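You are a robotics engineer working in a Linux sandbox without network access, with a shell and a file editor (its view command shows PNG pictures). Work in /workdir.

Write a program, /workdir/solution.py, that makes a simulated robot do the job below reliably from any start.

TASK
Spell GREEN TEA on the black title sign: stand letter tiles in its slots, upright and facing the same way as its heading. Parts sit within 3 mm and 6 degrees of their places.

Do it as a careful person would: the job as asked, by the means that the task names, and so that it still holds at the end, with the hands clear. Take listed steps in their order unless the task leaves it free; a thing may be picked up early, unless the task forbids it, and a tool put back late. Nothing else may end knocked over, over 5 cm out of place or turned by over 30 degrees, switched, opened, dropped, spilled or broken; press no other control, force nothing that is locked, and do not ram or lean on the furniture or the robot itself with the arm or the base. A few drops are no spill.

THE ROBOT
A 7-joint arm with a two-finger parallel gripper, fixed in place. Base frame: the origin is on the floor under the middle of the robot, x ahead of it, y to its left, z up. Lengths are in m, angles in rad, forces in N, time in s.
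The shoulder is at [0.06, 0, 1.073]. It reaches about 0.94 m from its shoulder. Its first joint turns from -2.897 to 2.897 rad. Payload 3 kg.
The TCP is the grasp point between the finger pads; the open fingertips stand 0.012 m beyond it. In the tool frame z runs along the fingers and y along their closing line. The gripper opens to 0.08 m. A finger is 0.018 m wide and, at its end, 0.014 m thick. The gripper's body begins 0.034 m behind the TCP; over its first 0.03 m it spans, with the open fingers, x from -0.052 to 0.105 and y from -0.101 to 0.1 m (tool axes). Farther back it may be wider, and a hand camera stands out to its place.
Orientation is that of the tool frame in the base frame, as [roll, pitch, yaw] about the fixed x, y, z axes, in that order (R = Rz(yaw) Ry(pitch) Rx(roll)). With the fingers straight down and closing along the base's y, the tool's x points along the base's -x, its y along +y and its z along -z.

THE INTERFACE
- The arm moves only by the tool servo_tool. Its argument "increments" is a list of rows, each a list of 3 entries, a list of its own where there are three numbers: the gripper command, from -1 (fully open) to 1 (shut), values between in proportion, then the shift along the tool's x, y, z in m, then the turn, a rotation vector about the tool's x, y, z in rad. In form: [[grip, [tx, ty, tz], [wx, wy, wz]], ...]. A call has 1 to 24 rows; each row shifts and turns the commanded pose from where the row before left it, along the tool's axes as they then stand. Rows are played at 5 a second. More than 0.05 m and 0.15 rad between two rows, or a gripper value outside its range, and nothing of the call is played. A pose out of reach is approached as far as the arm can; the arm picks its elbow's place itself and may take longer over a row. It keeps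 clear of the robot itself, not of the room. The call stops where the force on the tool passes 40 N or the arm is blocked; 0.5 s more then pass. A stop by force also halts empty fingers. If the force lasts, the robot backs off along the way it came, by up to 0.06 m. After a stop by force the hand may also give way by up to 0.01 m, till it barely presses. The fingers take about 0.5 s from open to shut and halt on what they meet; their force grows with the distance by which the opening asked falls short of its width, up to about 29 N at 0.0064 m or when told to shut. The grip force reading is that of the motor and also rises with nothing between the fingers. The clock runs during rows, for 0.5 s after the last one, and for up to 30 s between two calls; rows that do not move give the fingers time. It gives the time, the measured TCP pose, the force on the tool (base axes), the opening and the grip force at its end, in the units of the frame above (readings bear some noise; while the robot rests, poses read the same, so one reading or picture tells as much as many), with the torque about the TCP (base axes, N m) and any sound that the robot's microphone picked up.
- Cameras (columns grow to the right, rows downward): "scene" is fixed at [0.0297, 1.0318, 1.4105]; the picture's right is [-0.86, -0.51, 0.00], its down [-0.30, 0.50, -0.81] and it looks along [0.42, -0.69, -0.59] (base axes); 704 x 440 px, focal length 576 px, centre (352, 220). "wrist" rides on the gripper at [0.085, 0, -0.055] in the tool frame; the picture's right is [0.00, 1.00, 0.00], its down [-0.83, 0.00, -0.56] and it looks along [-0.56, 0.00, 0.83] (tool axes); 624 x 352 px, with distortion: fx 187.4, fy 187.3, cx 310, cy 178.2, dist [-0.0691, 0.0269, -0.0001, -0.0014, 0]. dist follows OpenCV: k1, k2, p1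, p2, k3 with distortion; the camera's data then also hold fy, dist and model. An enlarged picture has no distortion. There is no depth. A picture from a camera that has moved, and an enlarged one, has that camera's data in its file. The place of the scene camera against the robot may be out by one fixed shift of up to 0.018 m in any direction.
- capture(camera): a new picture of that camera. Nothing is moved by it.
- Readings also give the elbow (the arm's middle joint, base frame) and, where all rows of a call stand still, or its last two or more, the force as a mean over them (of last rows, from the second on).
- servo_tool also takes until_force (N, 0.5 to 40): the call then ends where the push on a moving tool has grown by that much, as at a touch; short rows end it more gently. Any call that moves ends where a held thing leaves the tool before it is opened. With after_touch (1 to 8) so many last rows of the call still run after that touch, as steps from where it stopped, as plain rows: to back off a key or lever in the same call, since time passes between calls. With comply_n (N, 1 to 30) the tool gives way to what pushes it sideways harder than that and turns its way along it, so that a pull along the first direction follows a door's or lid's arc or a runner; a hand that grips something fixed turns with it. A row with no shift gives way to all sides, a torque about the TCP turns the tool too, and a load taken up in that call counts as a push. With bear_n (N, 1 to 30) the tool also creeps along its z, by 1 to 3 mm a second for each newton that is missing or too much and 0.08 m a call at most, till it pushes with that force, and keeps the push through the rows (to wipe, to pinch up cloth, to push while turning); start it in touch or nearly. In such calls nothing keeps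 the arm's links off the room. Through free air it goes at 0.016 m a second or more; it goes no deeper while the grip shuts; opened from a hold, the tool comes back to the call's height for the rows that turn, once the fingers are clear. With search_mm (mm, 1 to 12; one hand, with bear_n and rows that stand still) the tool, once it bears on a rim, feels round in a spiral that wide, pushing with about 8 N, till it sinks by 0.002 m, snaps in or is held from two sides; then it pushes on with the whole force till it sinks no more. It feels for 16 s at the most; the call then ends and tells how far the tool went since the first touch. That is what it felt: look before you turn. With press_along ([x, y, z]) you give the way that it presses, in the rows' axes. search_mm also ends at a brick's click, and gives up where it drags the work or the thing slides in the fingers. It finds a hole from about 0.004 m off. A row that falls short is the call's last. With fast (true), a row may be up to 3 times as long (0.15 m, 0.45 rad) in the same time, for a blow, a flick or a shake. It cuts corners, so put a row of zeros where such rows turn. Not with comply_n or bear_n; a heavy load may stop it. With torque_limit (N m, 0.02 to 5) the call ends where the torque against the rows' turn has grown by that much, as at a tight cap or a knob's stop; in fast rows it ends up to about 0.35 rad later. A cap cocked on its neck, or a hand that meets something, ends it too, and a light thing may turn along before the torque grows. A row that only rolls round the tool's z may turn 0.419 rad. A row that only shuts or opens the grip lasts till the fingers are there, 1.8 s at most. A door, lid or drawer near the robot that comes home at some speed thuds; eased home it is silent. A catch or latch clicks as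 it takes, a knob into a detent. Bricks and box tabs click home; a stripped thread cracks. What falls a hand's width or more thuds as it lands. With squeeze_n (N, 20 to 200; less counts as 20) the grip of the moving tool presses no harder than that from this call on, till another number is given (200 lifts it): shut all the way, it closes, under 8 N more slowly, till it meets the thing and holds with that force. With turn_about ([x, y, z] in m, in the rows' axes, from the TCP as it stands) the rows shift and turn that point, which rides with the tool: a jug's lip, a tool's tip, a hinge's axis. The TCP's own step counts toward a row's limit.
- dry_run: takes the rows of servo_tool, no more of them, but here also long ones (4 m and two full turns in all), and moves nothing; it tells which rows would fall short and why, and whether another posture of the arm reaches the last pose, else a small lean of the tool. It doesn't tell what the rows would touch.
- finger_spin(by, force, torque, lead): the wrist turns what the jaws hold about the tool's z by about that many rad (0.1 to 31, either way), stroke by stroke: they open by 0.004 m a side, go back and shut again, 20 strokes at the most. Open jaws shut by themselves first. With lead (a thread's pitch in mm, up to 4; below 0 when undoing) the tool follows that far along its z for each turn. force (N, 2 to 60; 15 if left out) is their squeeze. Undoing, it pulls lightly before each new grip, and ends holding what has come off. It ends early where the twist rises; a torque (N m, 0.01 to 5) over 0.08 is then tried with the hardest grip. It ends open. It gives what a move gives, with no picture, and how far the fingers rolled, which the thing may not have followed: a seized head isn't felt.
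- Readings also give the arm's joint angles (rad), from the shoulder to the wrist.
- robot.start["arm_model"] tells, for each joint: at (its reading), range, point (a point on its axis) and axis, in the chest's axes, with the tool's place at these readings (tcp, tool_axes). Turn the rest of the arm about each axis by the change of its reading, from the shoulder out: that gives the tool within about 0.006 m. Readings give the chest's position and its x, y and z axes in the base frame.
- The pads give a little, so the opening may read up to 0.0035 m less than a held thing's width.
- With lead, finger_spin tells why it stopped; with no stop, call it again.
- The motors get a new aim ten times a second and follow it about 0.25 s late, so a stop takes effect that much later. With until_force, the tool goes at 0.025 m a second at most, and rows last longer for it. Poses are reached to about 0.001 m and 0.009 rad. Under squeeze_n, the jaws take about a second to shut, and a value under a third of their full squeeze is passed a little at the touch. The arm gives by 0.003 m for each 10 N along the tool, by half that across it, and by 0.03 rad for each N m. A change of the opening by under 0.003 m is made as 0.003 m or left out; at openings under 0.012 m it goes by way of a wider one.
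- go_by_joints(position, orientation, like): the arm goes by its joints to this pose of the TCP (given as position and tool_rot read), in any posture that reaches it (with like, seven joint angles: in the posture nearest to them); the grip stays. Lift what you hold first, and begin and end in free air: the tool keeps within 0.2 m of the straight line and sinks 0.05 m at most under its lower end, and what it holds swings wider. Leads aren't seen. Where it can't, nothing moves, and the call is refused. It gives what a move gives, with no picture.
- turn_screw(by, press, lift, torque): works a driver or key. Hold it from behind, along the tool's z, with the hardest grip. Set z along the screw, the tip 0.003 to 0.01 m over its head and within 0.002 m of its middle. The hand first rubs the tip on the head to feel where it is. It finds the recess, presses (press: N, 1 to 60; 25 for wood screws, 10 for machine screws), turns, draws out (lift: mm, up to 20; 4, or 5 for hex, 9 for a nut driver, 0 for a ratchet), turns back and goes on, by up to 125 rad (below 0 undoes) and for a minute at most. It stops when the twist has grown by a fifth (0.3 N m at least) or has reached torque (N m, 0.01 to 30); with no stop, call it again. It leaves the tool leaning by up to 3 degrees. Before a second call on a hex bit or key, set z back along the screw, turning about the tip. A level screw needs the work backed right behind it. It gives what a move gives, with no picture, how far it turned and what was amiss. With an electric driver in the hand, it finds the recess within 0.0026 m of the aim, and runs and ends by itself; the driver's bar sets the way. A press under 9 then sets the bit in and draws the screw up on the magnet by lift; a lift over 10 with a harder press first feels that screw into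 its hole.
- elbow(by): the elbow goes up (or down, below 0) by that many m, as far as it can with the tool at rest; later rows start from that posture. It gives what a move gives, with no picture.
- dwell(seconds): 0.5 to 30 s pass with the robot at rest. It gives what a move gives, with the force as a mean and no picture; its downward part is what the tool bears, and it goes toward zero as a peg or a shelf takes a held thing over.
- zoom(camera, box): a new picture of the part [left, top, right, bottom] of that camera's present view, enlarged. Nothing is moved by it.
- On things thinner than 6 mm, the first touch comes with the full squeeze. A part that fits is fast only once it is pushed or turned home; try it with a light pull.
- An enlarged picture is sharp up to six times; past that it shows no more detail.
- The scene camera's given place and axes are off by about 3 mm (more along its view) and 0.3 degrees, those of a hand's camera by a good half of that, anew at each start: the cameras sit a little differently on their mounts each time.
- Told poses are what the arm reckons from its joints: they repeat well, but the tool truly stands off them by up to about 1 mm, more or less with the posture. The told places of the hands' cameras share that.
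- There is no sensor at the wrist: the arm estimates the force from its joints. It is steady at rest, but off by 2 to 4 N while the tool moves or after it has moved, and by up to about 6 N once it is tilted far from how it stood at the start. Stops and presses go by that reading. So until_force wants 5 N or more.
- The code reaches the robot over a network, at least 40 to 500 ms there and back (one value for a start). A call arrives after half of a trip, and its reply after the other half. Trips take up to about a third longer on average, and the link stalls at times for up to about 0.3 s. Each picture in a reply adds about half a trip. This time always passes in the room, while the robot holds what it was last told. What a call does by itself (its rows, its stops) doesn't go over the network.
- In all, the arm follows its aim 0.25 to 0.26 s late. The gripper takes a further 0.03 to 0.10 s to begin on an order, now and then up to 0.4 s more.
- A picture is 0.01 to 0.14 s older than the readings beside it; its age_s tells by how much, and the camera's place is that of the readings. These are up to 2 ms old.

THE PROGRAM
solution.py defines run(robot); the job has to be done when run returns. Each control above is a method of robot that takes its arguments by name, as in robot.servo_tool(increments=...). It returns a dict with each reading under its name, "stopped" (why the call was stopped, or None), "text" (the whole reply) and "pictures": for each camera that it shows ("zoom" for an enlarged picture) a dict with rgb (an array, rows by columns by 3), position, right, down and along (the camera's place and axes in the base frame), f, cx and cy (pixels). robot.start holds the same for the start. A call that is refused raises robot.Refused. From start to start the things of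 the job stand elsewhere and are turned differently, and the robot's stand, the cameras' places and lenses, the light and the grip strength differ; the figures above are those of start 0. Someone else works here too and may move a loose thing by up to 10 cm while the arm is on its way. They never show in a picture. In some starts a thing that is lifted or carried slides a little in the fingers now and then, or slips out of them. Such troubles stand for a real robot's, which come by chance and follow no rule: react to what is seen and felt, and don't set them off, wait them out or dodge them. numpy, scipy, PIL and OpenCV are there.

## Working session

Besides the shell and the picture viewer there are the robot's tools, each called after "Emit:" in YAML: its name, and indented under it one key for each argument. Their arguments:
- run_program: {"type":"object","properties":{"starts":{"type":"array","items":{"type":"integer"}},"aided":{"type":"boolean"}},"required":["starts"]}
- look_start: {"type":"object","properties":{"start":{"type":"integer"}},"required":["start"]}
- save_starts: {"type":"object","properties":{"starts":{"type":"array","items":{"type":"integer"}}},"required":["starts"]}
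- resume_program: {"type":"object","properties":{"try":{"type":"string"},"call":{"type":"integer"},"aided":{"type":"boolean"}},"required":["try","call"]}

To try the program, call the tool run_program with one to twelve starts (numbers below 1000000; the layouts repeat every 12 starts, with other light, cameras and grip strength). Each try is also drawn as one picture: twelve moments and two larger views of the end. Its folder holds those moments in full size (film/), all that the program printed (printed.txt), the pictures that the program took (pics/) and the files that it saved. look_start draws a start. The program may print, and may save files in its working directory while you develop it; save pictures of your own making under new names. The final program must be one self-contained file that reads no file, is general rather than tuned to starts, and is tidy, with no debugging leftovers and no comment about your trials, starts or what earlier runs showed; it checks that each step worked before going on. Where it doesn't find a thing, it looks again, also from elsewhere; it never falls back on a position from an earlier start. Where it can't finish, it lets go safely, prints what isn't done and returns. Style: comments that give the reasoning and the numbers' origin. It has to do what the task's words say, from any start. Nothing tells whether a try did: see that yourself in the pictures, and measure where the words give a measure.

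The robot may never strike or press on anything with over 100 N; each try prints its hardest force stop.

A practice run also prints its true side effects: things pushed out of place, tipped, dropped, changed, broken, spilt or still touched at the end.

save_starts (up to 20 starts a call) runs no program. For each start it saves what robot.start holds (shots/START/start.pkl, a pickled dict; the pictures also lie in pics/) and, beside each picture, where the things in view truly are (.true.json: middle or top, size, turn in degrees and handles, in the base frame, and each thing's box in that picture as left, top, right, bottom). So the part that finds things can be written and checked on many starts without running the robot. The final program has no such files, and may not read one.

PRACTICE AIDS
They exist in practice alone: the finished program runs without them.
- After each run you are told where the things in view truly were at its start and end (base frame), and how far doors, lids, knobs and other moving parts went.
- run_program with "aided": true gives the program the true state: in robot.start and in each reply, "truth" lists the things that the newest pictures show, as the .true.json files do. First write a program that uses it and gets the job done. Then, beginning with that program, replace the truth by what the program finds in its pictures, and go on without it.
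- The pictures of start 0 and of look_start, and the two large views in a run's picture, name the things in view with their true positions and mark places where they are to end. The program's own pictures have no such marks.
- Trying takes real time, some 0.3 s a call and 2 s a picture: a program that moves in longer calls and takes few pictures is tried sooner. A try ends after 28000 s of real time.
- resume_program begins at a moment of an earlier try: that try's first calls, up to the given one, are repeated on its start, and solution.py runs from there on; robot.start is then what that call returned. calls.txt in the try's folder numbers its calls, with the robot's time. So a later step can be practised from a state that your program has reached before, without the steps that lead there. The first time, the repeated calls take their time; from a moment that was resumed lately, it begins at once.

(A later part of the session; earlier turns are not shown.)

```bash
cd /workdir && cat src/3_arm.py src/4_scene.py
```

```text
# ---------------------------------------------------------------- the arm

SHOULDER = np.array([0.06, 0.0, 1.073])
# From the arm model: the wrist's middle lies this far behind the TCP and beside the
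# tool's axis, and comes no farther from the shoulder than this.
WRIST_BEHIND, WRIST_BESIDE, WRIST_REACH = 0.207, 0.088, 0.719
# The last joint's range; it reads zero where the tool's x points at the robot.
ROLL_LOW, ROLL_HIGH = -3.648, 2.077
FULL_OPENING = 0.08
FINGERTIP = 0.012       # beyond the TCP


class Surprise(Exception):
    """A step did not go as planned, so what is known of the counter may be out of date."""


def azimuth(point):
    return np.arctan2(point[1] - SHOULDER[1], point[0] - SHOULDER[0])


def radius(point):
    return np.linalg.norm((point - SHOULDER)[:2])


def hanging(position, heading, tilt=(0, 0, 0)):
    """A tool that points down with its x along the heading, then tilted by a rotation vector."""
    return frame(position) @ turn(*tilt) @ turn(z=heading) @ turn(x=np.pi)


def outward_tilt(bearing, angle):
    """The tilt that swings the fingers away from the robot."""
    return angle * np.array([np.sin(bearing), -np.cos(bearing), 0])


def tilt_and_roll(tool):
    """The tool's tilt from hanging, and about what the last joint reads there."""
    axis = np.cross(-UP, tool[:3, 2])
    tilt = unit(axis) * np.arctan2(np.linalg.norm(axis), -tool[2, 2])
    roll = azimuth(tool[:3, 3]) + np.pi - yaw_of(turn(*-tilt) @ tool)
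    cut = (ROLL_LOW + ROLL_HIGH) / 2 - np.pi
    return tilt, (roll - cut) % (2 * np.pi) + cut


def spare_reach(tool):
    x, y, z = apply(inverse(tool), SHOULDER)
    return WRIST_REACH - np.hypot(z + WRIST_BEHIND, np.hypot(x, y) - WRIST_BESIDE)


def spare_roll(tool):
    roll = tilt_and_roll(tool)[1]
    return min(roll - ROLL_LOW, ROLL_HIGH - roll)


def reachable(tool, spare=0.003):
    """Swinging the elbow aside adds a little to the last joint's range, but not at full stretch."""
    reach = spare_reach(tool)
    return reach > spare and spare_roll(tool) > (-0.1 if reach > 0.04 else 0.1)


def within_reach(tool):
    """The pose, drawn towards the robot if it is near the end of the arm's reach."""
    inward = frame(0.005 * unit((SHOULDER - tool[:3, 3]) * (1, 1, 0)))
    while spare_reach(tool) < 0.008 and radius(tool[:3, 3]) > 0.3:
        tool = inward @ tool
    return tool


def path(start, goal, step, angle):
    """Poses on the straight way to the goal. The tool turns the way round that the last joint allows."""
    ends = []
    for tool in (start, goal):
        tilt, roll = tilt_and_roll(tool)
        ends.append(np.concatenate([tool[:3, 3], [azimuth(tool[:3, 3]) + np.pi - roll], tilt]))
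    way = ends[1] - ends[0]
    count = int(max(np.linalg.norm(way[:3]) / step, (abs(way[3]) + np.linalg.norm(way[4:])) / angle)) + 1
    return [hanging(v[:3], v[3], v[4:]) for v in np.linspace(ends[0], ends[1], count + 1)[1:]]


def spanning(tool, low, high):
    low, high = np.array(low), np.array(high)
    return Box(tool @ frame((low + high) / 2), np.abs(high - low) / 2)


def fingers(tool, opening):
    """Each finger's tip as the data give it, and its thicker shank as the wrist camera shows it."""
    boxes = []
    for side in (-1, 1):
        pad = side * opening / 2
        boxes.append(spanning(tool, (-0.009, pad, -0.007), (0.009, pad + side * 0.014, FINGERTIP)))
        boxes.append(spanning(tool, (-0.011, pad, -0.034), (0.011, pad + side * 0.026, -0.007)))
    return boxes


def hand_body(tool):
    """The gripper's body with the camera, as the data give it, and the wrist behind it."""
    return [spanning(tool, (-0.052, -0.101, -0.11), (0.105, 0.101, -0.034)),
            spanning(tool, (-0.06, -0.06, -0.25), (0.06, 0.06, -0.11))]


class Arm:
    """Moves the tool between poses and takes pictures with the camera on it."""

    def __init__(self, robot):
        self.robot, self.command = robot, -1.0
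        self.held = None            # the frame, in the tool's, of the tile that it holds
        self.note(robot.start)
        self.aim = self.pose        # rows count from the commanded pose, not from the measured one
        data = robot.start["pictures"]["wrist"]
        self.mount = inverse(self.pose) @ camera_frame(data)
        self.lens = np.array([[data["f"], 0, data["cx"]], [0, data["fy"], data["cy"]], [0, 0, 1]])
        self.distortion, self.size = np.array(data["dist"], float), np.array(data["rgb"].shape[1::-1])

    def note(self, reply):
        self.pose = frame(reply["position"], Rotation.from_euler("xyz", reply["tool_rot"]).as_matrix())
        self.opening, self.joints = reply["grip_width"], reply["joint angles"]
        return reply

    def rows(self, goals, step, angle):
        poses = [self.aim]
        for goal in goals:
            poses += path(poses[-1], goal, step, angle)
        steps = [inverse(a) @ b for a, b in zip(poses, poses[1:])]
        return [[self.command, s[:3, 3].tolist(), rotation_vector(s).tolist()] for s in steps]

    def still(self):
        return [[self.command, [0, 0, 0], [0, 0, 0]]]

    def can_reach(self, *goals):
        rows = self.rows(goals, 0.3, 0.7)
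        return len(rows) > 24 or "short" not in self.robot.dry_run(increments=rows)["text"]

    def attempt(self, *goals, step=0.04, angle=0.13, touch=None):
        """Goes through the goals and tells whether it got to the last; with touch, that force ends the move."""
        rows = self.rows(goals, step, angle) + self.still()
        guard = {"until_force": touch} if touch else {}
        for first in range(0, len(rows), 24):
            stopped = self.note(self.robot.servo_tool(increments=rows[first:first + 24], **guard))["stopped"]
            if stopped:
                break
        # Friction in the joints leaves the tool up to 1.5 mm and 0.01 rad off its aim.
        distance, turned = apart(self.pose, goals[-1])
        arrived = not stopped and distance < 0.008 and turned < 0.05
        self.aim = goals[-1] if arrived and distance < 0.002 and turned < 0.015 else self.pose
        self.check_hold()
        return arrived

    def check_hold(self):
        if self.held is not None and self.opening < TILE_HALF[1]:
            self.held = None
            raise Surprise("the tile slipped out of the fingers")

    def feel_down(self, force):
        """Bears straight down with this force, feeling round in a small spiral for a way in."""
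        down = -self.aim[2, :3]
        self.note(self.robot.servo_tool(increments=3 * self.still(), bear_n=force, search_mm=3,
                                        press_along=down.tolist()))
        self.aim = self.pose
        self.check_hold()

    def move(self, *goals, **how):
        if not self.attempt(*goals, **how):
            raise Surprise("the arm was stopped on its way")

    def raise_elbow(self):
        """The arm lets its elbow stray sideways a little with every turn; the third joint shows by how much."""
        if abs(self.joints[2]) > 0.4:
            self.note(self.robot.elbow(by=0.2))

    def grip(self, opening):
        self.command = float(np.clip(1 - 2 * opening / FULL_OPENING, -1, 1))
        self.note(self.robot.servo_tool(increments=self.still()))

    def pixels(self, tool, points):
        """Where the points lie in the camera's whole picture when the tool stands so."""
        seen = apply(inverse(tool @ self.mount), points)
        seen[:, 2] = np.maximum(seen[:, 2], 0.45 * np.hypot(seen[:, 0], seen[:, 1]) + 1e-6)
        return cv2.projectPoints(seen, np.zeros(3), np.zeros(3), self.lens, self.distortion)[0][:, 0]

    def sees(self, tool, points):
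        """Whether the points lie in the picture, above the fingers, which begin at row 225."""
        pixels = self.pixels(tool, points)
        return (pixels > (20, 3)).all() and (pixels < (self.size[0] - 20, 222)).all()

    def picture(self, box):
        """An enlarged picture of that box of pixels, with the hand and what it holds masked."""
        box = np.clip(np.reshape(box, (2, 2)), 0, self.size).astype(int).ravel().tolist()
        picture = Picture(self.robot.zoom(camera="wrist", box=box)["pictures"]["zoom"])
        tool = self.tool_in(picture)
        masked = fingers(tool, self.opening) + [spanning(tool, (-0.033, -0.101, -0.05), (0.033, 0.101, -0.034))]
        for part in masked + ([] if self.held is None else [Tile(tool @ self.held)]):
            picture.open &= ~picture.silhouette(part.corners(0.003))
        return picture

    def picture_of(self, points):
        pixels = self.pixels(self.pose, points)
        return self.picture([pixels.min(0), pixels.max(0)])

    def tool_in(self, picture):
        return picture.camera @ inverse(self.mount)


# ---------------------------------------------------------------- what is known of the counter

class Scene:
    """The sign and the tiles as boxes, and a map of the counter for all else."""

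    def __init__(self):
        self.sign, self.tiles = None, []
        self.filled = set()             # the slots that hold their tile
        self.grid = Grid((-1.0, -1.05), (1.1, 1.05), 0.005)
        self.cells = np.dstack([self.grid.points(), np.full(self.grid.shape, COUNTER_Z + RACK_FLOOR)])
        self.bare = np.zeros(self.grid.shape, bool)

    @property
    def empty(self):
        return [slot for slot in range(len(WORD)) if slot not in self.filled]

    def seated(self, slot):
        return Tile(self.sign.seat(slot), self.sign.top)

    def sign_boxes(self):
        return [self.sign] + [self.seated(slot) for slot in self.filled] if self.sign else []

    def boxes(self, without=None):
        return [box for box in self.sign_boxes() + self.tiles if box is not without]

    def merge(self, found, pictures):
        """Puts newly found tiles in place of the old ones there, drops those seen to be gone, and reads."""
        for old in list(self.tiles):
            heir = min(found, key=lambda tile: apart(tile.pose, old.pose)[0], default=None)
            moved = apart(heir.pose, old.pose)[0] if heir else np.inf
            if moved < 0.012:
                heir.succeed(old)
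            whiteness = whiteness_of(old, pictures, self.sign_boxes())
            if moved < 0.025 or whiteness is not None and whiteness < 0.6:
                self.tiles.remove(old)
        self.tiles += found
        for tile in found:
            read(tile, pictures, self.boxes(tile))

    def chart(self, pictures):
        """Updates the map. Glass shows the counter through it, so a bare cell must look bare in most pictures."""
        grid, hits, sights, covered = self.grid, 0, 0, 0
        for picture in pictures:
            clear = picture.open.copy()
            for box in self.boxes():
                clear &= ~picture.silhouette(box.corners(0.005))
            hits = hits + picture.plan(picture.counter & clear, grid, COUNTER_Z)
            sights = sights + picture.plan(clear, grid, COUNTER_Z)
            covered = covered + picture.plan(picture.open, grid, COUNTER_Z)
        near_rack, near_loose = np.zeros((2, *grid.shape), bool)
        for box in self.boxes():
            if isinstance(box, Tile) and box.racked:
                near_rack |= box.distance(self.cells) < 0.06
            else:
                near_loose |= box.distance(self.cells) < 0.04
        # What only the sign or a loose tile hides counts as bare: those two are kept clear of as boxes.
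        bare = np.where(sights > 0.5, hits > 0.6 * sights, near_loose)
        self.bare = np.where(covered > 0.5, bare, self.bare)
        solid = np.argwhere(ndimage.binary_opening(self.bare, iterations=4))[:, ::-1].astype(np.int32)
        if not len(solid):
            raise Surprise("the counter is not in view")
        counter = cv2.fillConvexPoly(np.zeros(grid.shape, np.uint8), cv2.convexHull(solid), 1) > 0
        # Behind the counter's visible part anything may stand; in front of it there is only air.
        behind = np.linalg.norm(self.cells[..., :2] - SHOULDER[:2], axis=-1) > 0.85
        blocked = ndimage.binary_opening(~self.bare & (counter | behind))
        self.inset = grid.step * ndimage.distance_transform_edt(counter)
        self.room = grid.step * ndimage.distance_transform_edt(~blocked)
        self.from_clutter = grid.step * ndimage.distance_transform_edt(~blocked | near_rack)

    def crowding(self, tool):
        """How far the hand's body reaches over things of unknown height, from 0 to 1."""
        points = apply(tool, lattice((-0.05, 0.105, 7), (-0.1, 0.1, 9), (-0.05, -0.05, 1)))
        return np.clip(1 - self.grid.lookup(self.from_clutter, points) / 0.04, 0, 1).mean()


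class Obstacles:
    """Boxes that the hand is to keep clear of, in the scene's map."""

    def __init__(self, scene, boxes):
        self.scene, self.boxes = scene, boxes
        self.points = np.vstack([np.zeros((0, 3))] + [box.edge_points() for box in boxes])

    def gap(self, parts):
        """The least distance of these parts from the boxes, from the counter and from the racks."""
        corners = np.vstack([part.corners() for part in parts])
        floor = COUNTER_Z + RACK_TOP * (self.scene.grid.lookup(self.scene.room, corners) == 0)
        gaps = [(corners[:, 2] - floor).min()]
        near = self.points[np.linalg.norm(self.points - parts[0].centre, axis=1) < 0.22]
        if len(near):
            gaps += [part.distance(near).min() for part in parts]
            gaps += [box.distance(corners).min() for box in self.boxes]
        return min(gaps)

    def effort(self, tool, opening):
        """The cost of having the hand there: infinite if it cannot be, and more the closer it gets to that."""
        if not reachable(tool):
            return np.inf
        gap = self.gap(fingers(tool, opening) + hand_body(tool))
        if gap < 0.001:
            return np.inf
        return (max(0, 1 - gap / 0.006) + 0.6 * max(0, 1 - spare_reach(tool) / 0.02)
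                + 0.3 * max(0, 1 - spare_roll(tool) / 0.2) + 3 * self.scene.crowding(tool))


# ---------------------------------------------------------------- choosing grips, views and places

# held is the tile's frame in the tool's; tool and opening are how the hand stands before it shuts.
Grip = collections.namedtuple("Grip", "cost held tool opening width")
FACES, EDGES = 1, 0         # the tile's axis along which the fingers close
RELEASE = 0.014             # how much wider than a tile the fingers open to let go


def rest_frame(tile, closing):
    """The tile's own axes, renamed so that z is the upward one and y the closing one, and the half sizes."""
    up = np.abs(tile.pose[2, :3]).argmax()
    y, z = np.eye(3)[closing], np.eye(3)[up] * np.sign(tile.pose[2, up])
    axes = np.column_stack([np.cross(y, z), y, z])
    return frame(axes=axes), np.abs(axes.T) @ TILE_HALF


def grips_on(tile, closing, leans):
    """Ways to take the tile from above, plainest first.

    The tool may lean about the closing line. To reach farther it may also tip the tile
    as it shuts: by 0.1 rad in a rack, which is the play of its slots, or by 0.3 on the counter.
    """
    rest, half = rest_frame(tile, closing)
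    deepest = min(0.011, 2 * half[2] - FINGERTIP - 0.0025)
    tips = [0.0]
    if closing == FACES and spare_reach(hanging(tile.centre, 0)) < 0.02:
        tips += [-0.1, 0.1] + ([-0.2, 0.2, -0.3, 0.3] if tile.rim == COUNTER_Z else [])
    foot, grips = rest @ shift(z=-half[2]), []
    for tip, lean, along, higher in itertools.product(tips, leans, (0, -1, 1, -1.7, 1.7), (0, 0.003)):
        tipped = tile.pose @ foot @ turn(x=tip) @ inverse(foot)
        aside = np.sign(along) * min(abs(along) * (half[0] - 0.01), half[0] - 0.004)
        grasp = rest @ shift(aside, 0, half[2] - deepest + higher) @ turn(y=lean) @ turn(x=np.pi)
        for flip, play in itertools.product((0, np.pi), (0.01, 0.006)):
            cost = 2 * abs(lean) + 4 * abs(tip) + 0.3 * abs(along) + 100 * higher + 100 * (0.01 - play)
            opening = 2 * (half[1] + play + 2 * half[2] * abs(tip))
            tool = grasp @ turn(z=flip)
            grips.append(Grip(cost, inverse(tool), tipped @ tool, min(opening, FULL_OPENING), 2 * half[1]))
    return sorted(grips, key=lambda grip: grip.cost)


def plan_transfer(scene, tile, grips, goals, least=np.inf):
    """The best grip and goal, costing under least, for which the hand fits at both ends, or None.

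    Each goal is a cost and a frame for the tile; grips and goals come cheapest first.
    """
    obstacles, best = Obstacles(scene, scene.boxes(tile)), None
    for grip in grips:
        if grip.cost >= least:
            break
        taking = grip.cost + obstacles.effort(grip.tool, grip.opening)
        for cost, goal in goals:
            if taking + cost >= least:
                break
            cost += taking + obstacles.effort(goal @ inverse(grip.held), grip.width + RELEASE)
            if cost < least:
                best, least = (grip, goal), cost
    return best


def parking_places(scene, near, down):
    """Frames for a tile on bare counter in easy reach, with its direction down facing down, nearest first."""
    spots = scene.grid.points()[::8, ::8].reshape(-1, 2)
    spots = np.column_stack([spots, np.full(len(spots), COUNTER_Z + np.abs(down) @ TILE_HALF)])
    room = np.min([scene.grid.lookup(scene.room, spots), scene.grid.lookup(scene.inset, spots) - 0.01]
                  + [box.distance(spots) for box in scene.boxes()], axis=0)
    easy = (room > 0.045) & (np.linalg.norm((spots - SHOULDER)[:, :2], axis=1) < 0.76)
    costs = np.linalg.norm(spots[easy] - near, axis=1) + 10 * np.maximum(0, 0.08 - room[easy])
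    resting = frame(axes=Rotation.align_vectors([-UP], [down])[0].as_matrix())
    return [(costs[k], standing(*spots[easy][k], yaw) @ resting)
            for k in np.argsort(costs)[:12] for yaw in np.arange(12) * np.pi / 6]


def plan_views(scene, arm, tile):
    """Two tool poses that show the tile from both sides, or failing that from the near side, or None.

    Both have the same orientation, so that the error of the camera's mount is the same in both.
    The camera stands abreast of the tile, where it sees through the gaps to its neighbours.
    """
    thin = FACES if abs(tile.pose[2, FACES]) < 0.7 else EDGES
    far_side = np.sign(tile.pose[:3, thin] @ (tile.centre - SHOULDER))
    across = unit(far_side * tile.pose[:3, thin] * (1, 1, 0))
    along = np.cross(across, UP)
    one_sided = 5.0 if tile.letter is None else 0.0
    roll, best, least = tilt_and_roll(arm.aim)[1], None, np.inf
    for angle, eighth in itertools.product((0.0, 0.25, 0.5), range(8)):
        tool = hanging(tile.centre, np.arctan2(along[1], along[0]) + eighth * np.pi / 4,
                       outward_tilt(azimuth(tile.centre), angle))
        turning = 0.05 * abs(tilt_and_roll(tool)[1] - roll) + 2 * angle + 0.5 * (eighth % 4 > 0)
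        if turning >= least:
            continue
        places = []
        for offset, aside in itertools.product((-0.13, -0.09, -0.05, 0.0, 0.06, 0.09), (-0.025, 0.025, -0.06, 0.06)):
            eye = tile.centre + offset * across + aside * along + 0.18 * UP
            pose = frame(eye - tool[:3, :3] @ arm.mount[:3, 3], tool[:3, :3])
            if spare_reach(pose) > 0.008 and spare_roll(pose) > 0.2 and arm.sees(pose, tile.corners(0.008)):
                places.append((offset, 8 * (abs(aside) - 0.025) + 3 * scene.crowding(pose), pose))
        for (near, near_cost, first), (far, far_cost, second) in itertools.combinations(places, 2):
            cost = turning + near_cost + far_cost + 10 * (abs(near + 0.09) + 0.09 - far) + one_sided * (far <= 0)
            if far - near > 0.055 and cost < least:
                best, least = [first, second], cost
    return best and sorted(best, key=lambda tool: apart(tool, arm.aim)[0])


# A hanging tool has 0.02 m of reach to spare at this distance from the first joint's axis.
EASY_RADIUS = 0.787


def far_slots(sign_pose, slots):
    return [slot for slot in slots if radius(apply(sign_pose, (SLOT_X[slot], 0, 0))) > EASY_RADIUS + 0.008]


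def work_places(scene, slots, limit):
    """Frames for the sign on bare counter with these slots within the limit, least motion first."""
    sign, moves = scene.sign, lattice((-0.24, 0.24, 25), (-0.24, 0.24, 25), (-1.2, 1.2, 25))
    yaws = yaw_of(sign.pose) + moves[:, 2]

    def line(xs):
        ways = np.column_stack([np.cos(yaws), np.sin(yaws)])
        return (sign.centre[:2] + moves[:, :2])[:, None] + np.asarray(xs)[:, None] * ways[:, None]

    good = np.linalg.norm(line(SLOT_X[slots]) - SHOULDER[:2], axis=-1).max(1) < limit
    good &= scene.grid.lookup(scene.room, line(np.linspace(-0.18, 0.18, 19))).min(1) > SIGN_HALF[1] + 0.015
    good &= scene.grid.lookup(scene.inset, line([-0.15, 0.15])).min(1) > SIGN_HALF[1]
    motion = np.linalg.norm(moves[:, :2], axis=1) + 0.15 * np.abs(moves[:, 2])
    return [standing(*sign.centre[:2] + moves[k, :2], sign.centre[2], yaws[k])
            for k in np.argsort(motion) if good[k]]


def plan_slide(scene, goals, to_fill):
    """The sign's frame in the tool's and the first of the goals to which it can be slid so, or None.

    The fingers take the sign across its width, 11 mm down its sides; the hand's body then passes
    over the loose tiles. The grip must leave room for the slots to fill, as it is used to slide back.
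    """
    sign, loose = scene.sign, Obstacles(scene, scene.tiles)
    on_sign = Obstacles(scene, [scene.seated(slot) for slot in scene.filled | set(to_fill)])
    handles = [shift(x, 0, SIGN_HALF[2] + 0.001) @ turn(x=np.pi) @ turn(z=flip)
               for x in sorted(np.linspace(-0.18, 0.18, 19), key=abs) for flip in (0, np.pi)]
    handles = [handle for handle in handles if spare_roll(sign.pose @ handle) > 0.2
               and all(near.effort(sign.pose @ handle, FULL_OPENING) < 1.0 for near in (on_sign, loose))]
    rim = Sign(np.eye(4)).edge_points()
    rim = rim[rim[:, 2] > 0]

    def room(pose):
        points = apply(pose, rim)
        return min([scene.grid.lookup(scene.room, points).min()] + [t.distance(points).min() for t in scene.tiles])

    for goal, handle in itertools.product(goals[:150], handles[:6]):
        start, end = sign.pose @ handle, goal @ handle
        turning = abs(tilt_and_roll(end)[1] - tilt_and_roll(start)[1])
        if spare_reach(end) < 0.015 or spare_roll(end) < 0.2 or turning > 2.0:
            continue
        # On the way it may come as close to things as it stands at either end.
        least = min(0.012, room(sign.pose) - 0.003, room(goal) - 0.003)
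        way = path(start, end, 0.015, 0.05)
        if all(room(tool @ inverse(handle)) >= least and loose.effort(tool, FULL_OPENING) < np.inf for tool in way):
            return inverse(handle), goal
    return None


DRAW = 0.038        # a rack may be drawn this far and still count as in its place, which is within 0.05


def rack_mates(scene, tile):
    """The tiles in the same rack: its rows are 0.076 apart and 0.094 long."""
    return [other for other in scene.tiles if other.racked and apart(other.pose, tile.pose)[0] < 0.135]


def plan_draw(scene, tile):
    """A shift that brings the tile's rack nearer, and the loose tiles in its way; None if there is no room."""
    rack = np.min([mate.distance(scene.cells) for mate in rack_mates(scene, tile)], axis=0) < 0.1
    parts = ndimage.label(rack & (scene.room == 0))[0]
    rack = parts == max(1, scene.grid.lookup(parts, tile.centre))
    plans = []
    for swerve in (0.0, -0.3, 0.3, -0.6, 0.6):
        bearing = azimuth(tile.centre) + np.pi + swerve
        way = DRAW * np.array([np.cos(bearing), np.sin(bearing), 0])
        swept = np.vstack([scene.cells[rack] + share * way for share in (0.5, 1.0)])
        free = scene.grid.lookup(rack | (scene.room > 0), swept) & (scene.grid.lookup(scene.inset, swept) > 0)
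        if free.mean() > 0.98 and scene.sign.distance(swept).min() > 0.002:
            plans.append((way, [t for t in scene.tiles if not t.racked and t.distance(swept).min() < 0.006]))
    return min(plans, key=lambda plan: len(plan[1]), default=None)
```

```bash
cd /workdir && cat src/5_job.py
```

```text
# ---------------------------------------------------------------- the job

TRAVEL_Z = 0.95                 # of the TCP: a held tile's foot then passes 0.02 m over the seated ones
WIDE = (110, 0, 510, 225)       # the part of the wrist picture above the fingers
TOUCH = 9.0                     # safely over the 2 to 6 N by which the force reading is off
LEANS = 0.09 * np.arange(-6, 7)


class Job:
    def __init__(self, robot):
        self.robot, self.arm, self.scene = robot, Arm(robot), Scene()
        self.home = None        # where the sign belongs, while it is slid nearer
        self.carried = None     # the tile last taken
        self.surveys = 0

    # ------------------------------------------------ moving

    def travel(self, goal):
        """Up, across and down. A tilted hand hangs lower at one corner, so it goes higher."""
        ends = (self.arm.aim, goal)
        height = TRAVEL_Z + 0.12 * min(0.6, max(np.linalg.norm(tilt_and_roll(tool)[0]) for tool in ends))
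        raised = [within_reach(shift(z=height - tool[2, 3]) @ tool) if tool[2, 3] < height else tool for tool in ends]
        self.arm.move(*raised, goal)
        self.arm.raise_elbow()

    def close_on(self, tool, opening, width):
        """Lowers the open fingers round a thing and shuts them; what they then hold must be that wide."""
        arm = self.arm
        above = within_reach(shift(z=0.035) @ tool)
        if not arm.can_reach(within_reach(shift(z=0.1) @ tool), above, tool):
            raise Surprise("the grip is out of reach")
        arm.grip(opening)
        self.travel(above)
        if not arm.attempt(tool, step=0.005, touch=TOUCH):
            arm.move(above)
            raise Surprise("the fingers met something on their way down")
        arm.grip(0.0)
        if abs(arm.opening - width) > 0.0035:
            arm.grip(opening)
            arm.move(above)
            raise Surprise("the fingers did not close on what they should")

    def let_go(self):
        """Opens just enough to clear the neighbours, and backs off along the fingers."""
        arm = self.arm
        arm.held = None
        arm.grip(arm.opening + RELEASE)
        arm.move(within_reach(arm.aim @ shift(z=-0.035)), step=0.015)

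    # ------------------------------------------------ looking

    def scan(self, poses):
        """Wide pictures from these poses, and the corners of the part of the counter that they show."""
        pictures = []
        for pose in min(poses, poses[::-1], key=lambda order: apart(order[0], self.arm.aim)[0]):
            self.travel(pose)
            pictures.append(self.arm.picture(WIDE))
        eyes = np.array([picture.eye[:2] for picture in pictures])
        return pictures, eyes.min(0) - 0.45, eyes.max(0) + 0.45

    def take_stock(self, pictures, low, high):
        scene = self.scene
        scene.merge(find_standing_tiles(pictures, low, high, scene.sign_boxes()), pictures)
        scene.chart(pictures)
        # White things off the counter or far out of reach are of no use, even if they look like tiles.
        scene.tiles = [tile for tile in scene.tiles
                       if scene.grid.lookup(scene.inset, tile.centre) > 0 and radius(tile.centre) < 0.97]

    def locate_sign(self, pictures, low, high):
        """Finds the sign anew, and takes the slots off the list whose tiles are no longer in them."""
        scene = self.scene
        sign = find_sign(pictures, low, high, scene.empty, scene.sign)
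        if sign is None:
            raise Surprise("the sign is not to be seen")
        scene.sign = sign
        for slot in list(scene.filled):
            whiteness = whiteness_of(scene.seated(slot), pictures)
            if whiteness is not None and whiteness < 0.6:
                scene.filled.remove(slot)

    def survey(self):
        """Looks over the counter from an arc along its front, from other places each time."""
        grid, scene_picture = self.scene.grid, Picture(self.robot.start["pictures"]["scene"])
        counter = ndimage.binary_opening(scene_picture.plan(scene_picture.counter, grid, COUNTER_Z) > 0.5, iterations=4)
        x, y = (grid.points()[counter] - SHOULDER[:2]).T
        near = np.hypot(x, y) < 0.9
        first, last = np.percentile(np.arctan2(y, x)[near], (1, 99)) if near.any() else (-1.5, 1.5)
        edge = np.hypot(x, y).min(initial=0.6)
        wider, farther = ((0.1, 0.09), (0.25, 0.14), (0.4, 0.03))[self.surveys % 3]
        self.surveys += 1
        distance = np.clip(edge + farther, 0.45, 0.7)
        bearings = np.linspace(first - wider, last + wider, int((last - first + 2 * wider) * distance / 0.16) + 2)
        # From 0.32 m up and tilted a little, the camera sees from right below itself to 0.45 m beyond.
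        stations = [hanging((SHOULDER[0] + distance * np.cos(b), distance * np.sin(b), COUNTER_Z + 0.32),
                            b + np.pi, outward_tilt(b, 0.1)) for b in bearings]
        view = self.scan(stations)
        self.locate_sign(*view)
        self.take_stock(*view)

    def look_around(self, point):
        """Wide pictures of the counter about this point, from three places on its near side."""
        poses = []
        for swing in (-0.2, 0.0, 0.2):
            bearing, distance = azimuth(point) + swing, min(radius(point) - 0.06, 0.74)
            position = (SHOULDER[0] + distance * np.cos(bearing), distance * np.sin(bearing), COUNTER_Z + 0.27)
            poses.append(hanging(position, bearing + np.pi - 2 * swing))
        return self.scan(poses)

    def inspect(self, tile):
        """Measures and reads the tile from close by, and gives it as it is known then."""
        scene, arm = self.scene, self.arm
        tile.looks += 1
        poses = plan_views(scene, arm, tile)
        if poses is None:
            raise Surprise("a tile cannot be looked at from close by")
        pictures = []
        for pose in poses:
            self.travel(pose)
            pictures.append(arm.picture_of(tile.corners(0.018)))
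        low, high = tile.centre[:2] - 0.05, tile.centre[:2] + 0.05
        found = find_standing_tiles(pictures, low, high, scene.sign_boxes(), scene.tiles)
        seen = min(found, key=lambda other: apart(other.pose, tile.pose)[0], default=None)
        if seen is None or apart(seen.pose, tile.pose)[0] > 0.02:
            raise Surprise("a tile is not where it was")
        seen.succeed(tile)
        scene.tiles[scene.tiles.index(tile)] = seen
        scene.tiles += [new for new in found if all(apart(new.pose, old.pose)[0] > 0.02 for old in scene.tiles)]
        read(seen, pictures, scene.boxes(seen))
        return seen

    def measure_sign(self, tool, x):
        """Measures the sign about x from two places beside this pose of the tool."""
        scene, arm = self.scene, self.arm
        poses = [frame(aside * scene.sign.pose[:3, 1]) @ tool for aside in (0.045, -0.045, 0.09, -0.09)]
        poses = [pose for pose in poses if spare_reach(pose) > 0.005][:2]
        if len(poses) < 2:
            raise Surprise("the sign cannot be looked at from close by")
        stretch = Box(scene.sign.pose @ shift(x), np.array([0.075, 0.045, 0.018]))
        pictures = []
        for pose in sorted(poses, key=lambda pose: apart(pose, arm.aim)[0]):
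            self.travel(pose)
            pictures.append(arm.picture_of(stretch.corners()))
        sign, others = Sign(scene.sign.pose), scene.boxes(scene.sign)
        spread = [0.01, 0.01, 0.005, LEVEL, LEVEL, 0.05]
        fit_sign(sign, pictures, [], others, spread, (0.012, 0.006), MOUNT_SLACK)
        share = fit_sign(sign, pictures, scene.empty, others, spread, (0.008, 0.004, 0.002, 0.001, 0.001))
        if share < 0.6 or apart(sign.pose, scene.sign.pose)[0] > 0.02:
            raise Surprise("the sign is not where it was")
        scene.sign = sign

    def measure_held(self):
        """Measures how the tile sits in the fingers. It can shift along the pads and turn about their closing line."""
        arm = self.arm
        picture = arm.picture_of(Tile(arm.pose @ arm.held).corners(0.008))
        picture.open[:] = True
        tool = arm.tool_in(picture)
        others = self.scene.tiles + [self.scene.seated(slot) for slot in self.scene.filled] + fingers(tool, arm.opening)
        spread = np.concatenate([[0.005] * 3, np.where(np.abs(arm.held[1, :3]) > 0.9, 0.2, 0.005)])
        for slid in (0.0, -0.2, 0.2, -0.5, 0.5):
            tile = Tile(tool @ turn(y=slid) @ arm.held, -np.inf)
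            if fit_tile(tile, [picture], others, spread, (0.007, 0.004, 0.002, 0.001, 0.0005)) > 0.7:
                arm.held = inverse(tool) @ tile.pose
                return
        raise Surprise("the tile in the fingers cannot be made out")

    # ------------------------------------------------ tiles

    def take(self, tile, grip):
        arm = self.arm
        self.close_on(grip.tool, grip.opening, grip.width)
        # A tipped tile leaves its slot along its own length.
        taken = grip.tool @ grip.held
        out = frame(0.015 * (taken[:3, 2] if tile.upright else UP))
        arm.held, self.carried = grip.held, tile
        self.scene.tiles.remove(tile)
        if not arm.attempt(out @ arm.aim, step=0.005, touch=2 * TOUCH):
            self.let_go()
            raise Surprise("the tile did not come free")

    def set_down(self, goal):
        """Stands the held tile on the counter in this frame."""
        arm, tile = self.arm, self.carried
        self.travel(within_reach(shift(z=0.1) @ goal @ inverse(arm.held)))
        self.measure_held()
        tool = goal @ inverse(arm.held)
        self.travel(shift(z=0.01) @ tool)
        # Camera and arm place the foot to 3 mm, so it is sent that far into the counter and stopped by the touch.
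        arm.attempt(shift(z=-0.003) @ tool, step=0.002, touch=6.0)
        if arm.pose[2, 3] > tool[2, 3] + 0.005:
            raise Surprise("the tile met something above the counter")
        self.let_go()
        tile.pose, tile.rim, tile.looks = goal, COUNTER_Z, 0
        self.scene.tiles.append(tile)

    def put_aside(self):
        """Sets the held tile down on bare counter, as nearly upright as the grip allows."""
        arm, scene = self.arm, self.scene
        obstacles, pose = Obstacles(scene, scene.boxes()), arm.pose @ arm.held
        ways = np.vstack([np.eye(3), -np.eye(3)])
        for down in sorted(ways, key=lambda way: (way[2] >= 0, pose[2, :3] @ way)):
            for _, goal in parking_places(scene, pose[:3, 3], down):
                if obstacles.effort(goal @ inverse(arm.held), arm.opening + RELEASE) < 1.0:
                    return self.set_down(goal)
        raise Surprise("there is no place to put the tile down")

    def lower_into(self, slot):
        """Lowers the held tile into the slot and tells whether it went all the way."""
        arm = self.arm
        seated = self.scene.sign.seat(slot) @ inverse(arm.held)
        foot, offset = apply(arm.held, (0, 0, -TILE_HALF[2])), np.zeros(3)
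        self.travel(shift(z=SLOT_DEPTH + 0.022) @ seated)
        # The joints' friction leaves an error that stays much the same while they keep turning the same way.
        # So it is read and taken out on the way down.
        for clearance, share in ((0.01, 0.8), (0.003, 0.5)):
            wanted = shift(z=SLOT_DEPTH + clearance) @ seated
            arm.move(frame(offset) @ wanted, step=0.005)
            offset += share * (apply(wanted, foot) - apply(arm.pose, foot))
        arm.attempt(frame(offset) @ shift(z=-0.001) @ seated, step=0.002, touch=TOUCH + 3)
        if arm.pose[2, 3] > seated[2, 3] + 0.003:
            arm.feel_down(TOUCH + 3)
        if arm.pose[2, 3] < seated[2, 3] + 0.003:
            return True
        arm.move(shift(z=0.02) @ arm.aim, step=0.005)
        return False

    def seat(self, slot):
        """Stands the held tile in the slot; puts it aside for a new grip if that does not work."""
        arm, scene = self.arm, self.scene
        for _ in range(3):
            self.measure_sign(shift(z=0.085) @ scene.sign.seat(slot) @ inverse(arm.held), SLOT_X[slot])
            self.measure_held()
            tool = scene.sign.seat(slot) @ inverse(arm.held)
            if Obstacles(scene, scene.boxes()).effort(tool, arm.opening + RELEASE) == np.inf:
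                break
            if self.lower_into(slot):
                self.let_go()
                return self.check_seated(slot)
        self.put_aside()

    def check_seated(self, slot):
        """Looks at the tile just let go, from the front if the arm reaches there."""
        scene, arm, tile = self.scene, self.arm, self.scene.seated(slot)
        above = frame(tile.centre + 0.125 * UP, arm.aim[:3, :3])
        poses = [frame(side * 0.08 * tile.pose[:3, 1]) @ above for side in (-1, 1)]
        self.travel(next((pose for pose in poses if spare_reach(pose) > 0.005), within_reach(above)))
        pictures = [arm.picture_of(tile.corners(0.012))]
        if (whiteness_of(tile, pictures) or 0.0) < 0.9:
            raise Surprise("the tile does not stand in its slot")
        scene.filled.add(slot)

    def bring_nearer(self, tile):
        """Draws the tile's rack towards the robot by another tile in it, after moving on what stands in its way."""
        scene = self.scene
        plan, mates = plan_draw(scene, tile), rack_mates(scene, tile)
        if plan is None:
            return False
        way, in_the_way = plan
        if in_the_way:
            loose = self.inspect(in_the_way[0])
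            goals = parking_places(scene, loose.centre, -UP) if (loose.letter or "?") in WORD else []
            goals = goals or [(0.0, frame(1.15 * way) @ standing(*loose.centre[:2], COUNTER_Z + TILE_HALF[2],
                                                                 yaw_of(loose.pose)))]
            return self.move_tile(loose, grips_on(loose, FACES, LEANS), goals)
        handle = self.inspect(min(mates, key=lambda mate: radius(mate.centre)))
        plan = plan_transfer(scene, handle, grips_on(handle, FACES, [0.0]), [(0.0, handle.pose)])
        if plan is None:
            return False
        self.close_on(plan[0].tool, plan[0].opening, plan[0].width)
        self.arm.attempt(frame(way) @ self.arm.aim, step=0.003, touch=TOUCH + 3)
        drawn = frame((self.arm.pose - plan[0].tool)[:3, 3] * (1, 1, 0))
        for mate in rack_mates(scene, tile):
            mate.pose, mate.drawn = drawn @ mate.pose, True
        self.let_go()
        self.take_stock(*self.look_around(tile.centre))
        return True

    def move_tile(self, tile, grips, goals):
        plan = plan_transfer(self.scene, tile, grips, goals)
        if plan:
            self.take(tile, plan[0])
            self.set_down(plan[1])
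        return plan is not None

    def work_on(self, slot):
        """Takes the next step towards filling the slot, and tells whether there was one."""
        scene = self.scene
        # Tiles that read right come first, then unread ones, then those only read from afar.
        tiles = [tile for tile in scene.tiles if tile.looks < (6 if tile.letter == WORD[slot] else
                                                               2 if tile.letter is None else 1)]
        if not tiles:
            return False
        right = [tile for tile in tiles if tile.letter == WORD[slot]]
        tile = self.inspect(min(right, key=lambda t: (t.looks, radius(t.centre))) if right else
                            min(tiles, key=lambda t: (t.looks, t.match)))
        if tile.letter != WORD[slot]:
            return True
        grips = grips_on(tile, FACES, LEANS)
        plan = plan_transfer(scene, tile, grips, [(0.0, scene.sign.seat(slot))], 2.5)
        if plan:
            self.take(tile, plan[0])
            self.seat(slot)
            return True
        if tile.racked and not tile.drawn and spare_reach(hanging(tile.centre, 0)) < -0.01 and self.bring_nearer(tile):
            tile.looks -= 1
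            return True
        grips = sorted(grips + grips_on(tile, EDGES, LEANS), key=lambda grip: grip.cost)
        return self.move_tile(tile, grips, parking_places(scene, tile.centre, -UP))

    # ------------------------------------------------ the sign

    def slide_sign(self, goals, to_fill):
        """Slides the sign to the first of the goals that it can; tells whether there was such a one."""
        scene, arm = self.scene, self.arm
        plan = plan_slide(scene, goals, to_fill)
        if plan is None:
            return False
        handle, goal = inverse(plan[0]), plan[1]
        self.measure_sign(shift(z=0.115) @ scene.sign.pose @ handle, handle[0, 3])
        self.home = scene.sign.pose if self.home is None else self.home
        self.close_on(scene.sign.pose @ handle, FULL_OPENING, 2 * SIGN_HALF[1])
        # Dragged in a stiff grip the sign can bind on the counter, so it is eased just clear of it.
        goal, eased = standing(*goal[:2, 3], scene.sign.centre[2], yaw_of(goal)), shift(z=0.005)
        arrived = arm.attempt(eased @ arm.aim, eased @ goal @ handle, step=0.005, angle=0.02, touch=2 * TOUCH)
        arm.attempt(shift(z=-0.012) @ arm.aim, step=0.002, touch=TOUCH)
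        scene.sign = Sign(arm.aim @ inverse(handle))
        self.let_go()
        if not arrived:
            raise Surprise("the sign met something while it slid")
        self.locate_sign(*self.look_around(scene.sign.centre))
        return True

    def slide_back(self):
        view = self.look_around(self.home[:3, 3])
        self.locate_sign(*view)
        self.take_stock(*view)
        # If something has been put in its place, it goes as far back as there is room.
        way = path(self.home @ turn(x=np.pi), self.scene.sign.pose @ turn(x=np.pi), 0.01, 0.05)
        if not self.slide_sign([self.home] + [pose @ turn(x=np.pi) for pose in way], []):
            raise Surprise("the sign cannot be slid back")
        self.home = None

    # ------------------------------------------------ the whole

    def step(self):
        """Does what is next, and tells whether anything was left to do."""
        scene = self.scene
        far = far_slots(scene.sign.pose if self.home is None else self.home, scene.empty)
        if self.home is not None and not far:
            self.slide_back()
            return True
        if not scene.empty:
            self.locate_sign(*self.look_around(scene.sign.centre))
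            return bool(scene.empty)
        if self.arm.held is None and far_slots(scene.sign.pose, far):
            # A leaning tool can make up for some of the distance, should there be no room for a longer slide.
            for limit in EASY_RADIUS + np.array([0.0, 0.03, 0.06]):
                if max(radius(scene.sign.seat(slot)[:3, 3]) for slot in far) > limit + 0.008:
                    if self.slide_sign(work_places(scene, far, limit), far):
                        return True
        # From far to near, so that the near end stays free to grip the sign by.
        for slot in sorted(far or scene.empty, key=lambda slot: -radius(scene.sign.seat(slot)[:3, 3])):
            if self.arm.held is None:
                if self.work_on(slot):
                    return True
            elif self.carried.letter == WORD[slot]:
                self.seat(slot)
                return True
        if self.arm.held is None:
            raise Surprise("no tile for the empty slots was found or can be taken")
        self.put_aside()
        return True

    def work(self):
        """Steps on till all is done, or till there were too many surprises with the same slots left to fill."""
        surprises, sure = collections.Counter(), False
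        while max(surprises.values(), default=0) < 7:
            try:
                if not sure and self.arm.held is None:
                    self.survey()
                elif not sure:
                    self.locate_sign(*self.look_around(self.scene.sign.centre))
                sure = True
                if not self.step():
                    return
            except (Surprise, self.robot.Refused) as why:
                print(f"Looking again: {why}.")
                surprises[len(self.scene.filled)] += 1
                sure = False

    def leave(self):
        """Puts down what is still held, returns the sign, and takes the hand away."""
        steps = [self.put_aside] * (self.arm.held is not None) + [self.slide_back] * (self.home is not None)
        for step in steps + [self.withdraw]:
            try:
                step()
            except (Surprise, self.robot.Refused) as why:
                print(f"Not done: {why}.")
        if self.scene.empty:
            print("Not done: no tile in", ", ".join(f"slot {slot + 1} ({WORD[slot]})" for slot in self.scene.empty))
        else:
            print("GREEN TEA stands on the sign.")

    def withdraw(self):
        bearing = azimuth(self.arm.aim[:3, 3])
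        self.travel(hanging((SHOULDER[0] + 0.45 * np.cos(bearing), 0.45 * np.sin(bearing), COUNTER_Z + 0.32),
                            bearing + np.pi))


def run(robot):
    job = Job(robot)
    job.work()
    job.leave()
```

```bash
cd /workdir && cat dev/tail.py dev/lib.py dev/looks.py dev/t8.py dev/sum.sh; ls runs; ls dev
```

```text
# ================= development only
import pickle as _pk, time as _tm, traceback as _tb
_LOG=[]; _F=None; _T0=[0.0]
def _say(*a): _F.write('%6.1f '%_T0[0]+' '.join(str(x) for x in a)+'\n'); _F.flush()
def _p(f): return '(%.4f %.4f %.4f yaw %.1f tilt %.1f)'%(*f[:3,3],np.degrees(yaw_of(f)),np.degrees(np.arccos(min(1,abs(f[2,2])))))
def _d(x):
    if isinstance(x,Tile): return 'Tile[%s %s rim %.3f]'%('%s %.2f'%(x.letter,x.match),_p(x.pose),x.rim)
    if isinstance(x,Grip): return 'Grip[c %.2f %s open %.3f sp %.3f roll %.2f]'%(x.cost,_p(x.tool),x.opening,spare_reach(x.tool),tilt_and_roll(x.tool)[1])
    if isinstance(x,np.ndarray) and x.shape==(4,4): return _p(x)
    if isinstance(x,(list,np.ndarray)) and len(x)>4: return '[%d]'%len(x)
    if isinstance(x,(list,tuple)): return '['+' '.join(_d(y) for y in x)+']'
    if isinstance(x,float): return '%.4f'%x
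    return 'Pic' if isinstance(x,Picture) else str(x)
def _note(rep,kw):
    extra=[l for l in rep['text'].split('\n') if l.split(':')[0] not in ('clock','position','tool_rot','force','wrist_torque','grip_width','gripper_force','joint angles','elbow',"joints allow a turn about the tool's z of",'chest position','chest axes') and not l.startswith('stop')]
    return 'NOTE '+' | '.join(extra)[:400] if extra else ''
class _Spy:
    def __init__(s,r): s.r=r; s.start=r.start; s.Refused=r.Refused; s.n=0; s.truth={}; _LOG.append(('start',None,r.start)); s.look(r.start)
    def look(s,rep):
        for t in rep.get('truth',[]) or []:
            if 'yaw' not in t: continue
            old=s.truth.setdefault(t['name'],[])
            near=[o for o in old if np.linalg.norm(np.array(o[0])-t['centre'])<0.003 and abs((o[1]-t['yaw']+180)%360-180)<3]
            if not near:
                if old and t['centre'][2]<0.86: _say('      TRUTH',t['name'],t['centre'],t['yaw'],t.get('tilt'))
                old.append((t['centre'],t['yaw']))
    def __getattr__(s,name):
        def call(**kw):
            rep=getattr(s.r,name)(**kw); s.n+=1; _T0[0]=rep.get('clock',_T0[0]) or _T0[0]
            keep=dict(rep)
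            if name=='zoom':
                z=dict(rep['pictures']['zoom']); z['rgb']=None; keep['pictures']={'zoom':z}
            _LOG.append((name,kw,keep)); s.look(rep)
            if 'position' in rep and name!='zoom': _say('      #%d'%s.n,len(kw['increments']) if name=='servo_tool' else name,rep['position'],'F',rep['force'],'w',rep['grip_width'],'q',np.round(rep['joint angles'],2).tolist(),(rep['stopped'] or '')[:110],_note(rep,kw))
            elif name=='dry_run': _say('      #%d dry'%s.n,rep['text'][:200].replace('\n',' '))
            else: _say('      #%d'%s.n,name,kw)
            return rep
        return call
def _wrap(cls,name,after=None):
    fn=getattr(cls,name)
    def w(self,*a,**k):
        _say('>',name,*[_d(x) for x in a])
        _LOG.append(('mark',name,dict(sign=self.scene.sign and self.scene.sign.pose,filled=set(self.scene.filled),held=self.arm.held,tiles=[dict(t.__dict__) for t in self.scene.tiles])))
        try: r=fn(self,*a,**k)
        except Surprise as e:
            _say('!',name,e); raise
        if r is not None or after: _say('<',name,_d(r) if r is not None else '',after(self) if after else '')
        return r
    setattr(cls,name,w)
for _n in 'survey look_around inspect take set_down put_aside lower_into seat check_seated bring_nearer slide_sign slide_back work_on stand_up'.split():
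    if hasattr(Job,_n): _wrap(Job,_n)
_wrap(Job,'measure_sign',lambda j:_p(j.scene.sign.pose))
_wrap(Job,'locate_sign',lambda j:_p(j.scene.sign.pose)+str(j.scene.filled))
_wrap(Job,'measure_held',lambda j:'%s %s'%(np.round(1000*j.arm.held[:3,3],2),np.round(np.degrees(rotation_vector(j.arm.held@turn(*(np.pi*np.eye(3)[0 if j.arm.held[0,0]>0 else 1])))),2)))
_wrap(Job,'take_stock',lambda j:'\n'+'\n'.join('           '+_d(t) for t in j.scene.tiles))
_fit=fit
def fit(box,pictures,edges,spread,searches,slack=0.0):
    r=_fit(box,pictures,edges,spread,searches,slack)
    if slack==0: _say('   fit',type(box).__name__,'%.2f'%r)
    return r
_run=run
def run(robot):
    global _F
    _F=open('trace.txt','w'); t=_tm.process_time()
    try: _run(_Spy(robot))
    except Exception: print(_tb.format_exc()[-1500:])
    print('clock %.0f cpu %.0f calls %d'%(_T0[0],_tm.process_time()-t,len(_LOG)))
    _pk.dump(_LOG,open('log.pkl','wb'))
import sys,pickle,time,glob,re,os
from PIL import Image
exec(''.join(open(f).read() for f in sorted(glob.glob('/workdir/src/[1-9]_*.py'))))
np.set_printoptions(precision=2,suppress=True,linewidth=200)
class Run:
    def __init__(s,name):
        s.dir='/workdir/runs/'+name; s.log=pickle.load(open(s.dir+'/log.pkl','rb')); s.calls={}; s.marks={}
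        files=sorted(glob.glob(s.dir+'/pics/*_zoom.png'),key=lambda f:int(os.path.basename(f).split('_')[0])); n=0; k=0; s.file={}
        for name,kw,rep in s.log[1:]:
            if name=='mark': s.marks.setdefault(n,[]).append((kw,rep)); continue
            n+=1; s.calls[n]=(name,kw,rep)
            if name=='zoom': s.file[n]=files[k] if k<len(files) else None; k+=1
        s.start=s.log[0][2]
    def zoom(s,camera,box):
        rep=s.calls[s.n][2]; z=dict(rep['pictures']['zoom']); z['rgb']=np.array(Image.open(s.file[s.n]).convert('RGB')); return {'pictures':{'zoom':z}}
    def state(s,n):
        m=[r for k in range(n,-1,-1) for _,r in s.marks.get(k,[])[::-1] if r][0]
        sc=Scene(); sc.filled=set(m['filled']); sc.sign=None if m['sign'] is None else Sign(m['sign'])
        for d in m['tiles']:
            t=Tile(d['pose']); t.__dict__.update(d); sc.tiles.append(t)
        return sc,m['held']
    def pic(s,n,held=None):
        arm=Arm(s); k=n
        while k>0 and s.calls[k][0]!='servo_tool': k-=1
        if k: arm.note(s.calls[k][2])
        arm.held=held; s.n=n; s.arm=arm
        return arm.picture(s.calls[n][1]['box'])
def show(p,boxes=(),marks=(),mask=None):
    im=np.clip(p.rgb*80,0,255).astype(np.uint8)[...,::-1].copy(); im[~p.open]//=2
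    if mask is not None: im[mask&~ndimage.binary_erosion(mask)]=(255,128,0)
    for m in [b.outline(p.eye,0.002)[0] for b in boxes]+list(marks):
        for u,v in p.project(m): cv2.circle(im,(int(round(u)),int(round(v))),1,(0,0,255),-1)
    return im
def save(ims,cols=2,name='/workdir/dev/m.png',scale=1):
    ims=[cv2.resize(i,(624,350)) for i in ims]; ims+=[ims[0]*0]*(-len(ims)%cols)
    cv2.imwrite(name,cv2.resize(np.vstack([np.hstack(ims[i:i+cols]) for i in range(0,len(ims),cols)]),None,fx=scale,fy=scale,interpolation=cv2.INTER_AREA))
exec(open('/workdir/dev/lib.py').read())
def truth_of(r):
    things=[]
    for rep in [r.start]+[c[2] for c in r.calls.values()]:
        for t in rep.get('truth') or []:
            if not any(o['name']==t['name'] and np.linalg.norm(np.array(o['centre'])-t['centre'])<0.004 for o in things): things.append(t)
    return things
def looks(r):
    lines=open(r.dir+'/trace.txt').read().split('\n'); out=[]; cur=None
    for l in lines:
        if '> inspect' in l:
            m=re.search(r'\(([-\d.]+) ([-\d.]+) ([-\d.]+) yaw ([-\d.]+).*rim ([\d.]+)',l); v=list(map(float,m.groups()))
            cur=[Tile(standing(*v[:3],np.radians(v[3])),COUNTER_Z+RACK_TOP if v[4]>0.81 else COUNTER_Z),[]]; out.append(cur)
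        m=re.search(r'#(\d+) zoom',l)
        if m and cur is not None: cur[1].append(int(m.group(1)))
    return [o for o in out if len(o[1])==2]
RUNS=[Run(n) for n in sorted(os.listdir('/workdir/runs')) if n.startswith('008')]
def true_boxes(r):
    out=[]
    for t in truth_of(r):
        n=t['name']
        if 'tile' in n:
            b=Tile(standing(*t['centre'],np.radians(t['yaw'])),COUNTER_Z+RACK_TOP if t['centre'][2]>0.833 else COUNTER_Z); b.letter=n.split()[1].upper(); b.kind='tile'
        elif 'rack' in n or 'sign' in n:
            b=Box(standing(*t['centre'],np.radians(t['yaw'])),np.array(t['size'])/2); b.kind=n.split()[0]
        else: continue
        out.append(b)
    return out
exec(open('/workdir/dev/looks.py').read())
errs=[];bad=[];nread=0;tot=0
_fit=fit; SH=[]
def fit(*a,**k):
    r=_fit(*a,**k); a[0].share=r; return r
for r in RUNS:
    B=true_boxes(r); T=[b for b in B if b.kind=='tile']
    for t,ns in looks(r):
        tr=min(T,key=lambda b:np.linalg.norm(b.centre-t.centre))
        if np.linalg.norm(tr.centre-t.centre)>0.03: continue
        sc,_=r.state(ns[0]); P=[r.pic(n) for n in ns]; tot+=1
        found=find_standing_tiles(P,t.centre[:2]-0.05,t.centre[:2]+0.05,sc.sign_boxes(),sc.tiles)
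        seen=min(found,key=lambda o:apart(o.pose,t.pose)[0],default=None)
        ok=seen is not None and np.linalg.norm(seen.centre-tr.centre)<0.005 and seen.rim==tr.rim
        if ok:
            e=apply(inverse(tr.pose),seen.centre)*1000; dy=(np.degrees(yaw_of(seen.pose)-yaw_of(tr.pose))+90)%180-90
            errs.append([*e,dy,seen.share,whiteness_of(seen,P)])
            read(seen,P,[b for b in sc.boxes() if np.linalg.norm(b.centre-seen.centre)>0.02])
            ok=seen.letter==tr.letter and abs(apart(seen.pose,tr.pose)[1])<0.1
        if not ok:
            print(r.dir[-7:],ns,tr.letter,tr.rim,None if seen is None else (1000*(seen.centre-tr.centre),seen.rim,seen.letter))
            bad+=[show(p,[seen] if seen else [],mask=p.tile) for p in P]
errs=np.array(errs); print(tot,len(errs),'rms',np.sqrt((errs[:,:4]**2).mean(0)),'max',np.abs(errs[:,:4]).max(0),'share',np.sort(errs[:,4])[:8],'white',np.sort(errs[:,5])[:8])
if bad: save(bad[:16],4,scale=0.7)
#!/bin/sh
# short account of a try
sed -e 's/NOTE mean force: \[[^]]*\] *$//' -e 's/mean force: \[[^]]*\]//' -e 's/elbow \(.*\)NOTE out of reach.*/elbow/' -e 's/q \[[^]]*\]//' -e 's/stopped in row [0-9]*: the force on the tool changed.*/TOUCH/' -e 's/; the commanded pose.*NOTE//' $1/trace.txt | grep -E 'NOTE|stopped|^ *[0-9.]+ !|> (slide_sign|set_down|put_aside|bring|stand_up|survey)|lower_into False'"$3" | grep -v '^ *0.0 ' | cut -c1-${2:-170}
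002_start1
004_start0
005_start6
006_start0
006_start1
006_start10
006_start11
006_start2
006_start3
006_start4
006_start5
006_start6
006_start7
006_start8
006_start9
007_start6
008_start24
008_start25
008_start26
008_start27
008_start31
008_start32
008_start34
008_start35
009_start0
009_start4
009_start6
010_start0
010_start1
010_start2
010_start3
011_start10
011_start11
011_start5
011_start7
011_start8
011_start9
a.png
a.py
b.png
base.py
crops.pkl
exp_looks.py
lib.py
looks.py
m.png
m2.png
mont.py
scene0.png
scene1.png
stats.py
sum.sh
t1.py
t2.py
t3.py
t4.py
t5.py
t6.py
t7.py
t8.py
t9.py
tail.py
truth0.pkl
truth1.pkl
truth10.pkl
truth11.pkl
truth2.pkl
truth3.pkl
truth4.pkl
truth5.pkl
truth6.pkl
truth7.pkl
truth8.pkl
truth9.pkl
u.py
w.png
wrist0.png
wrist1.png
```

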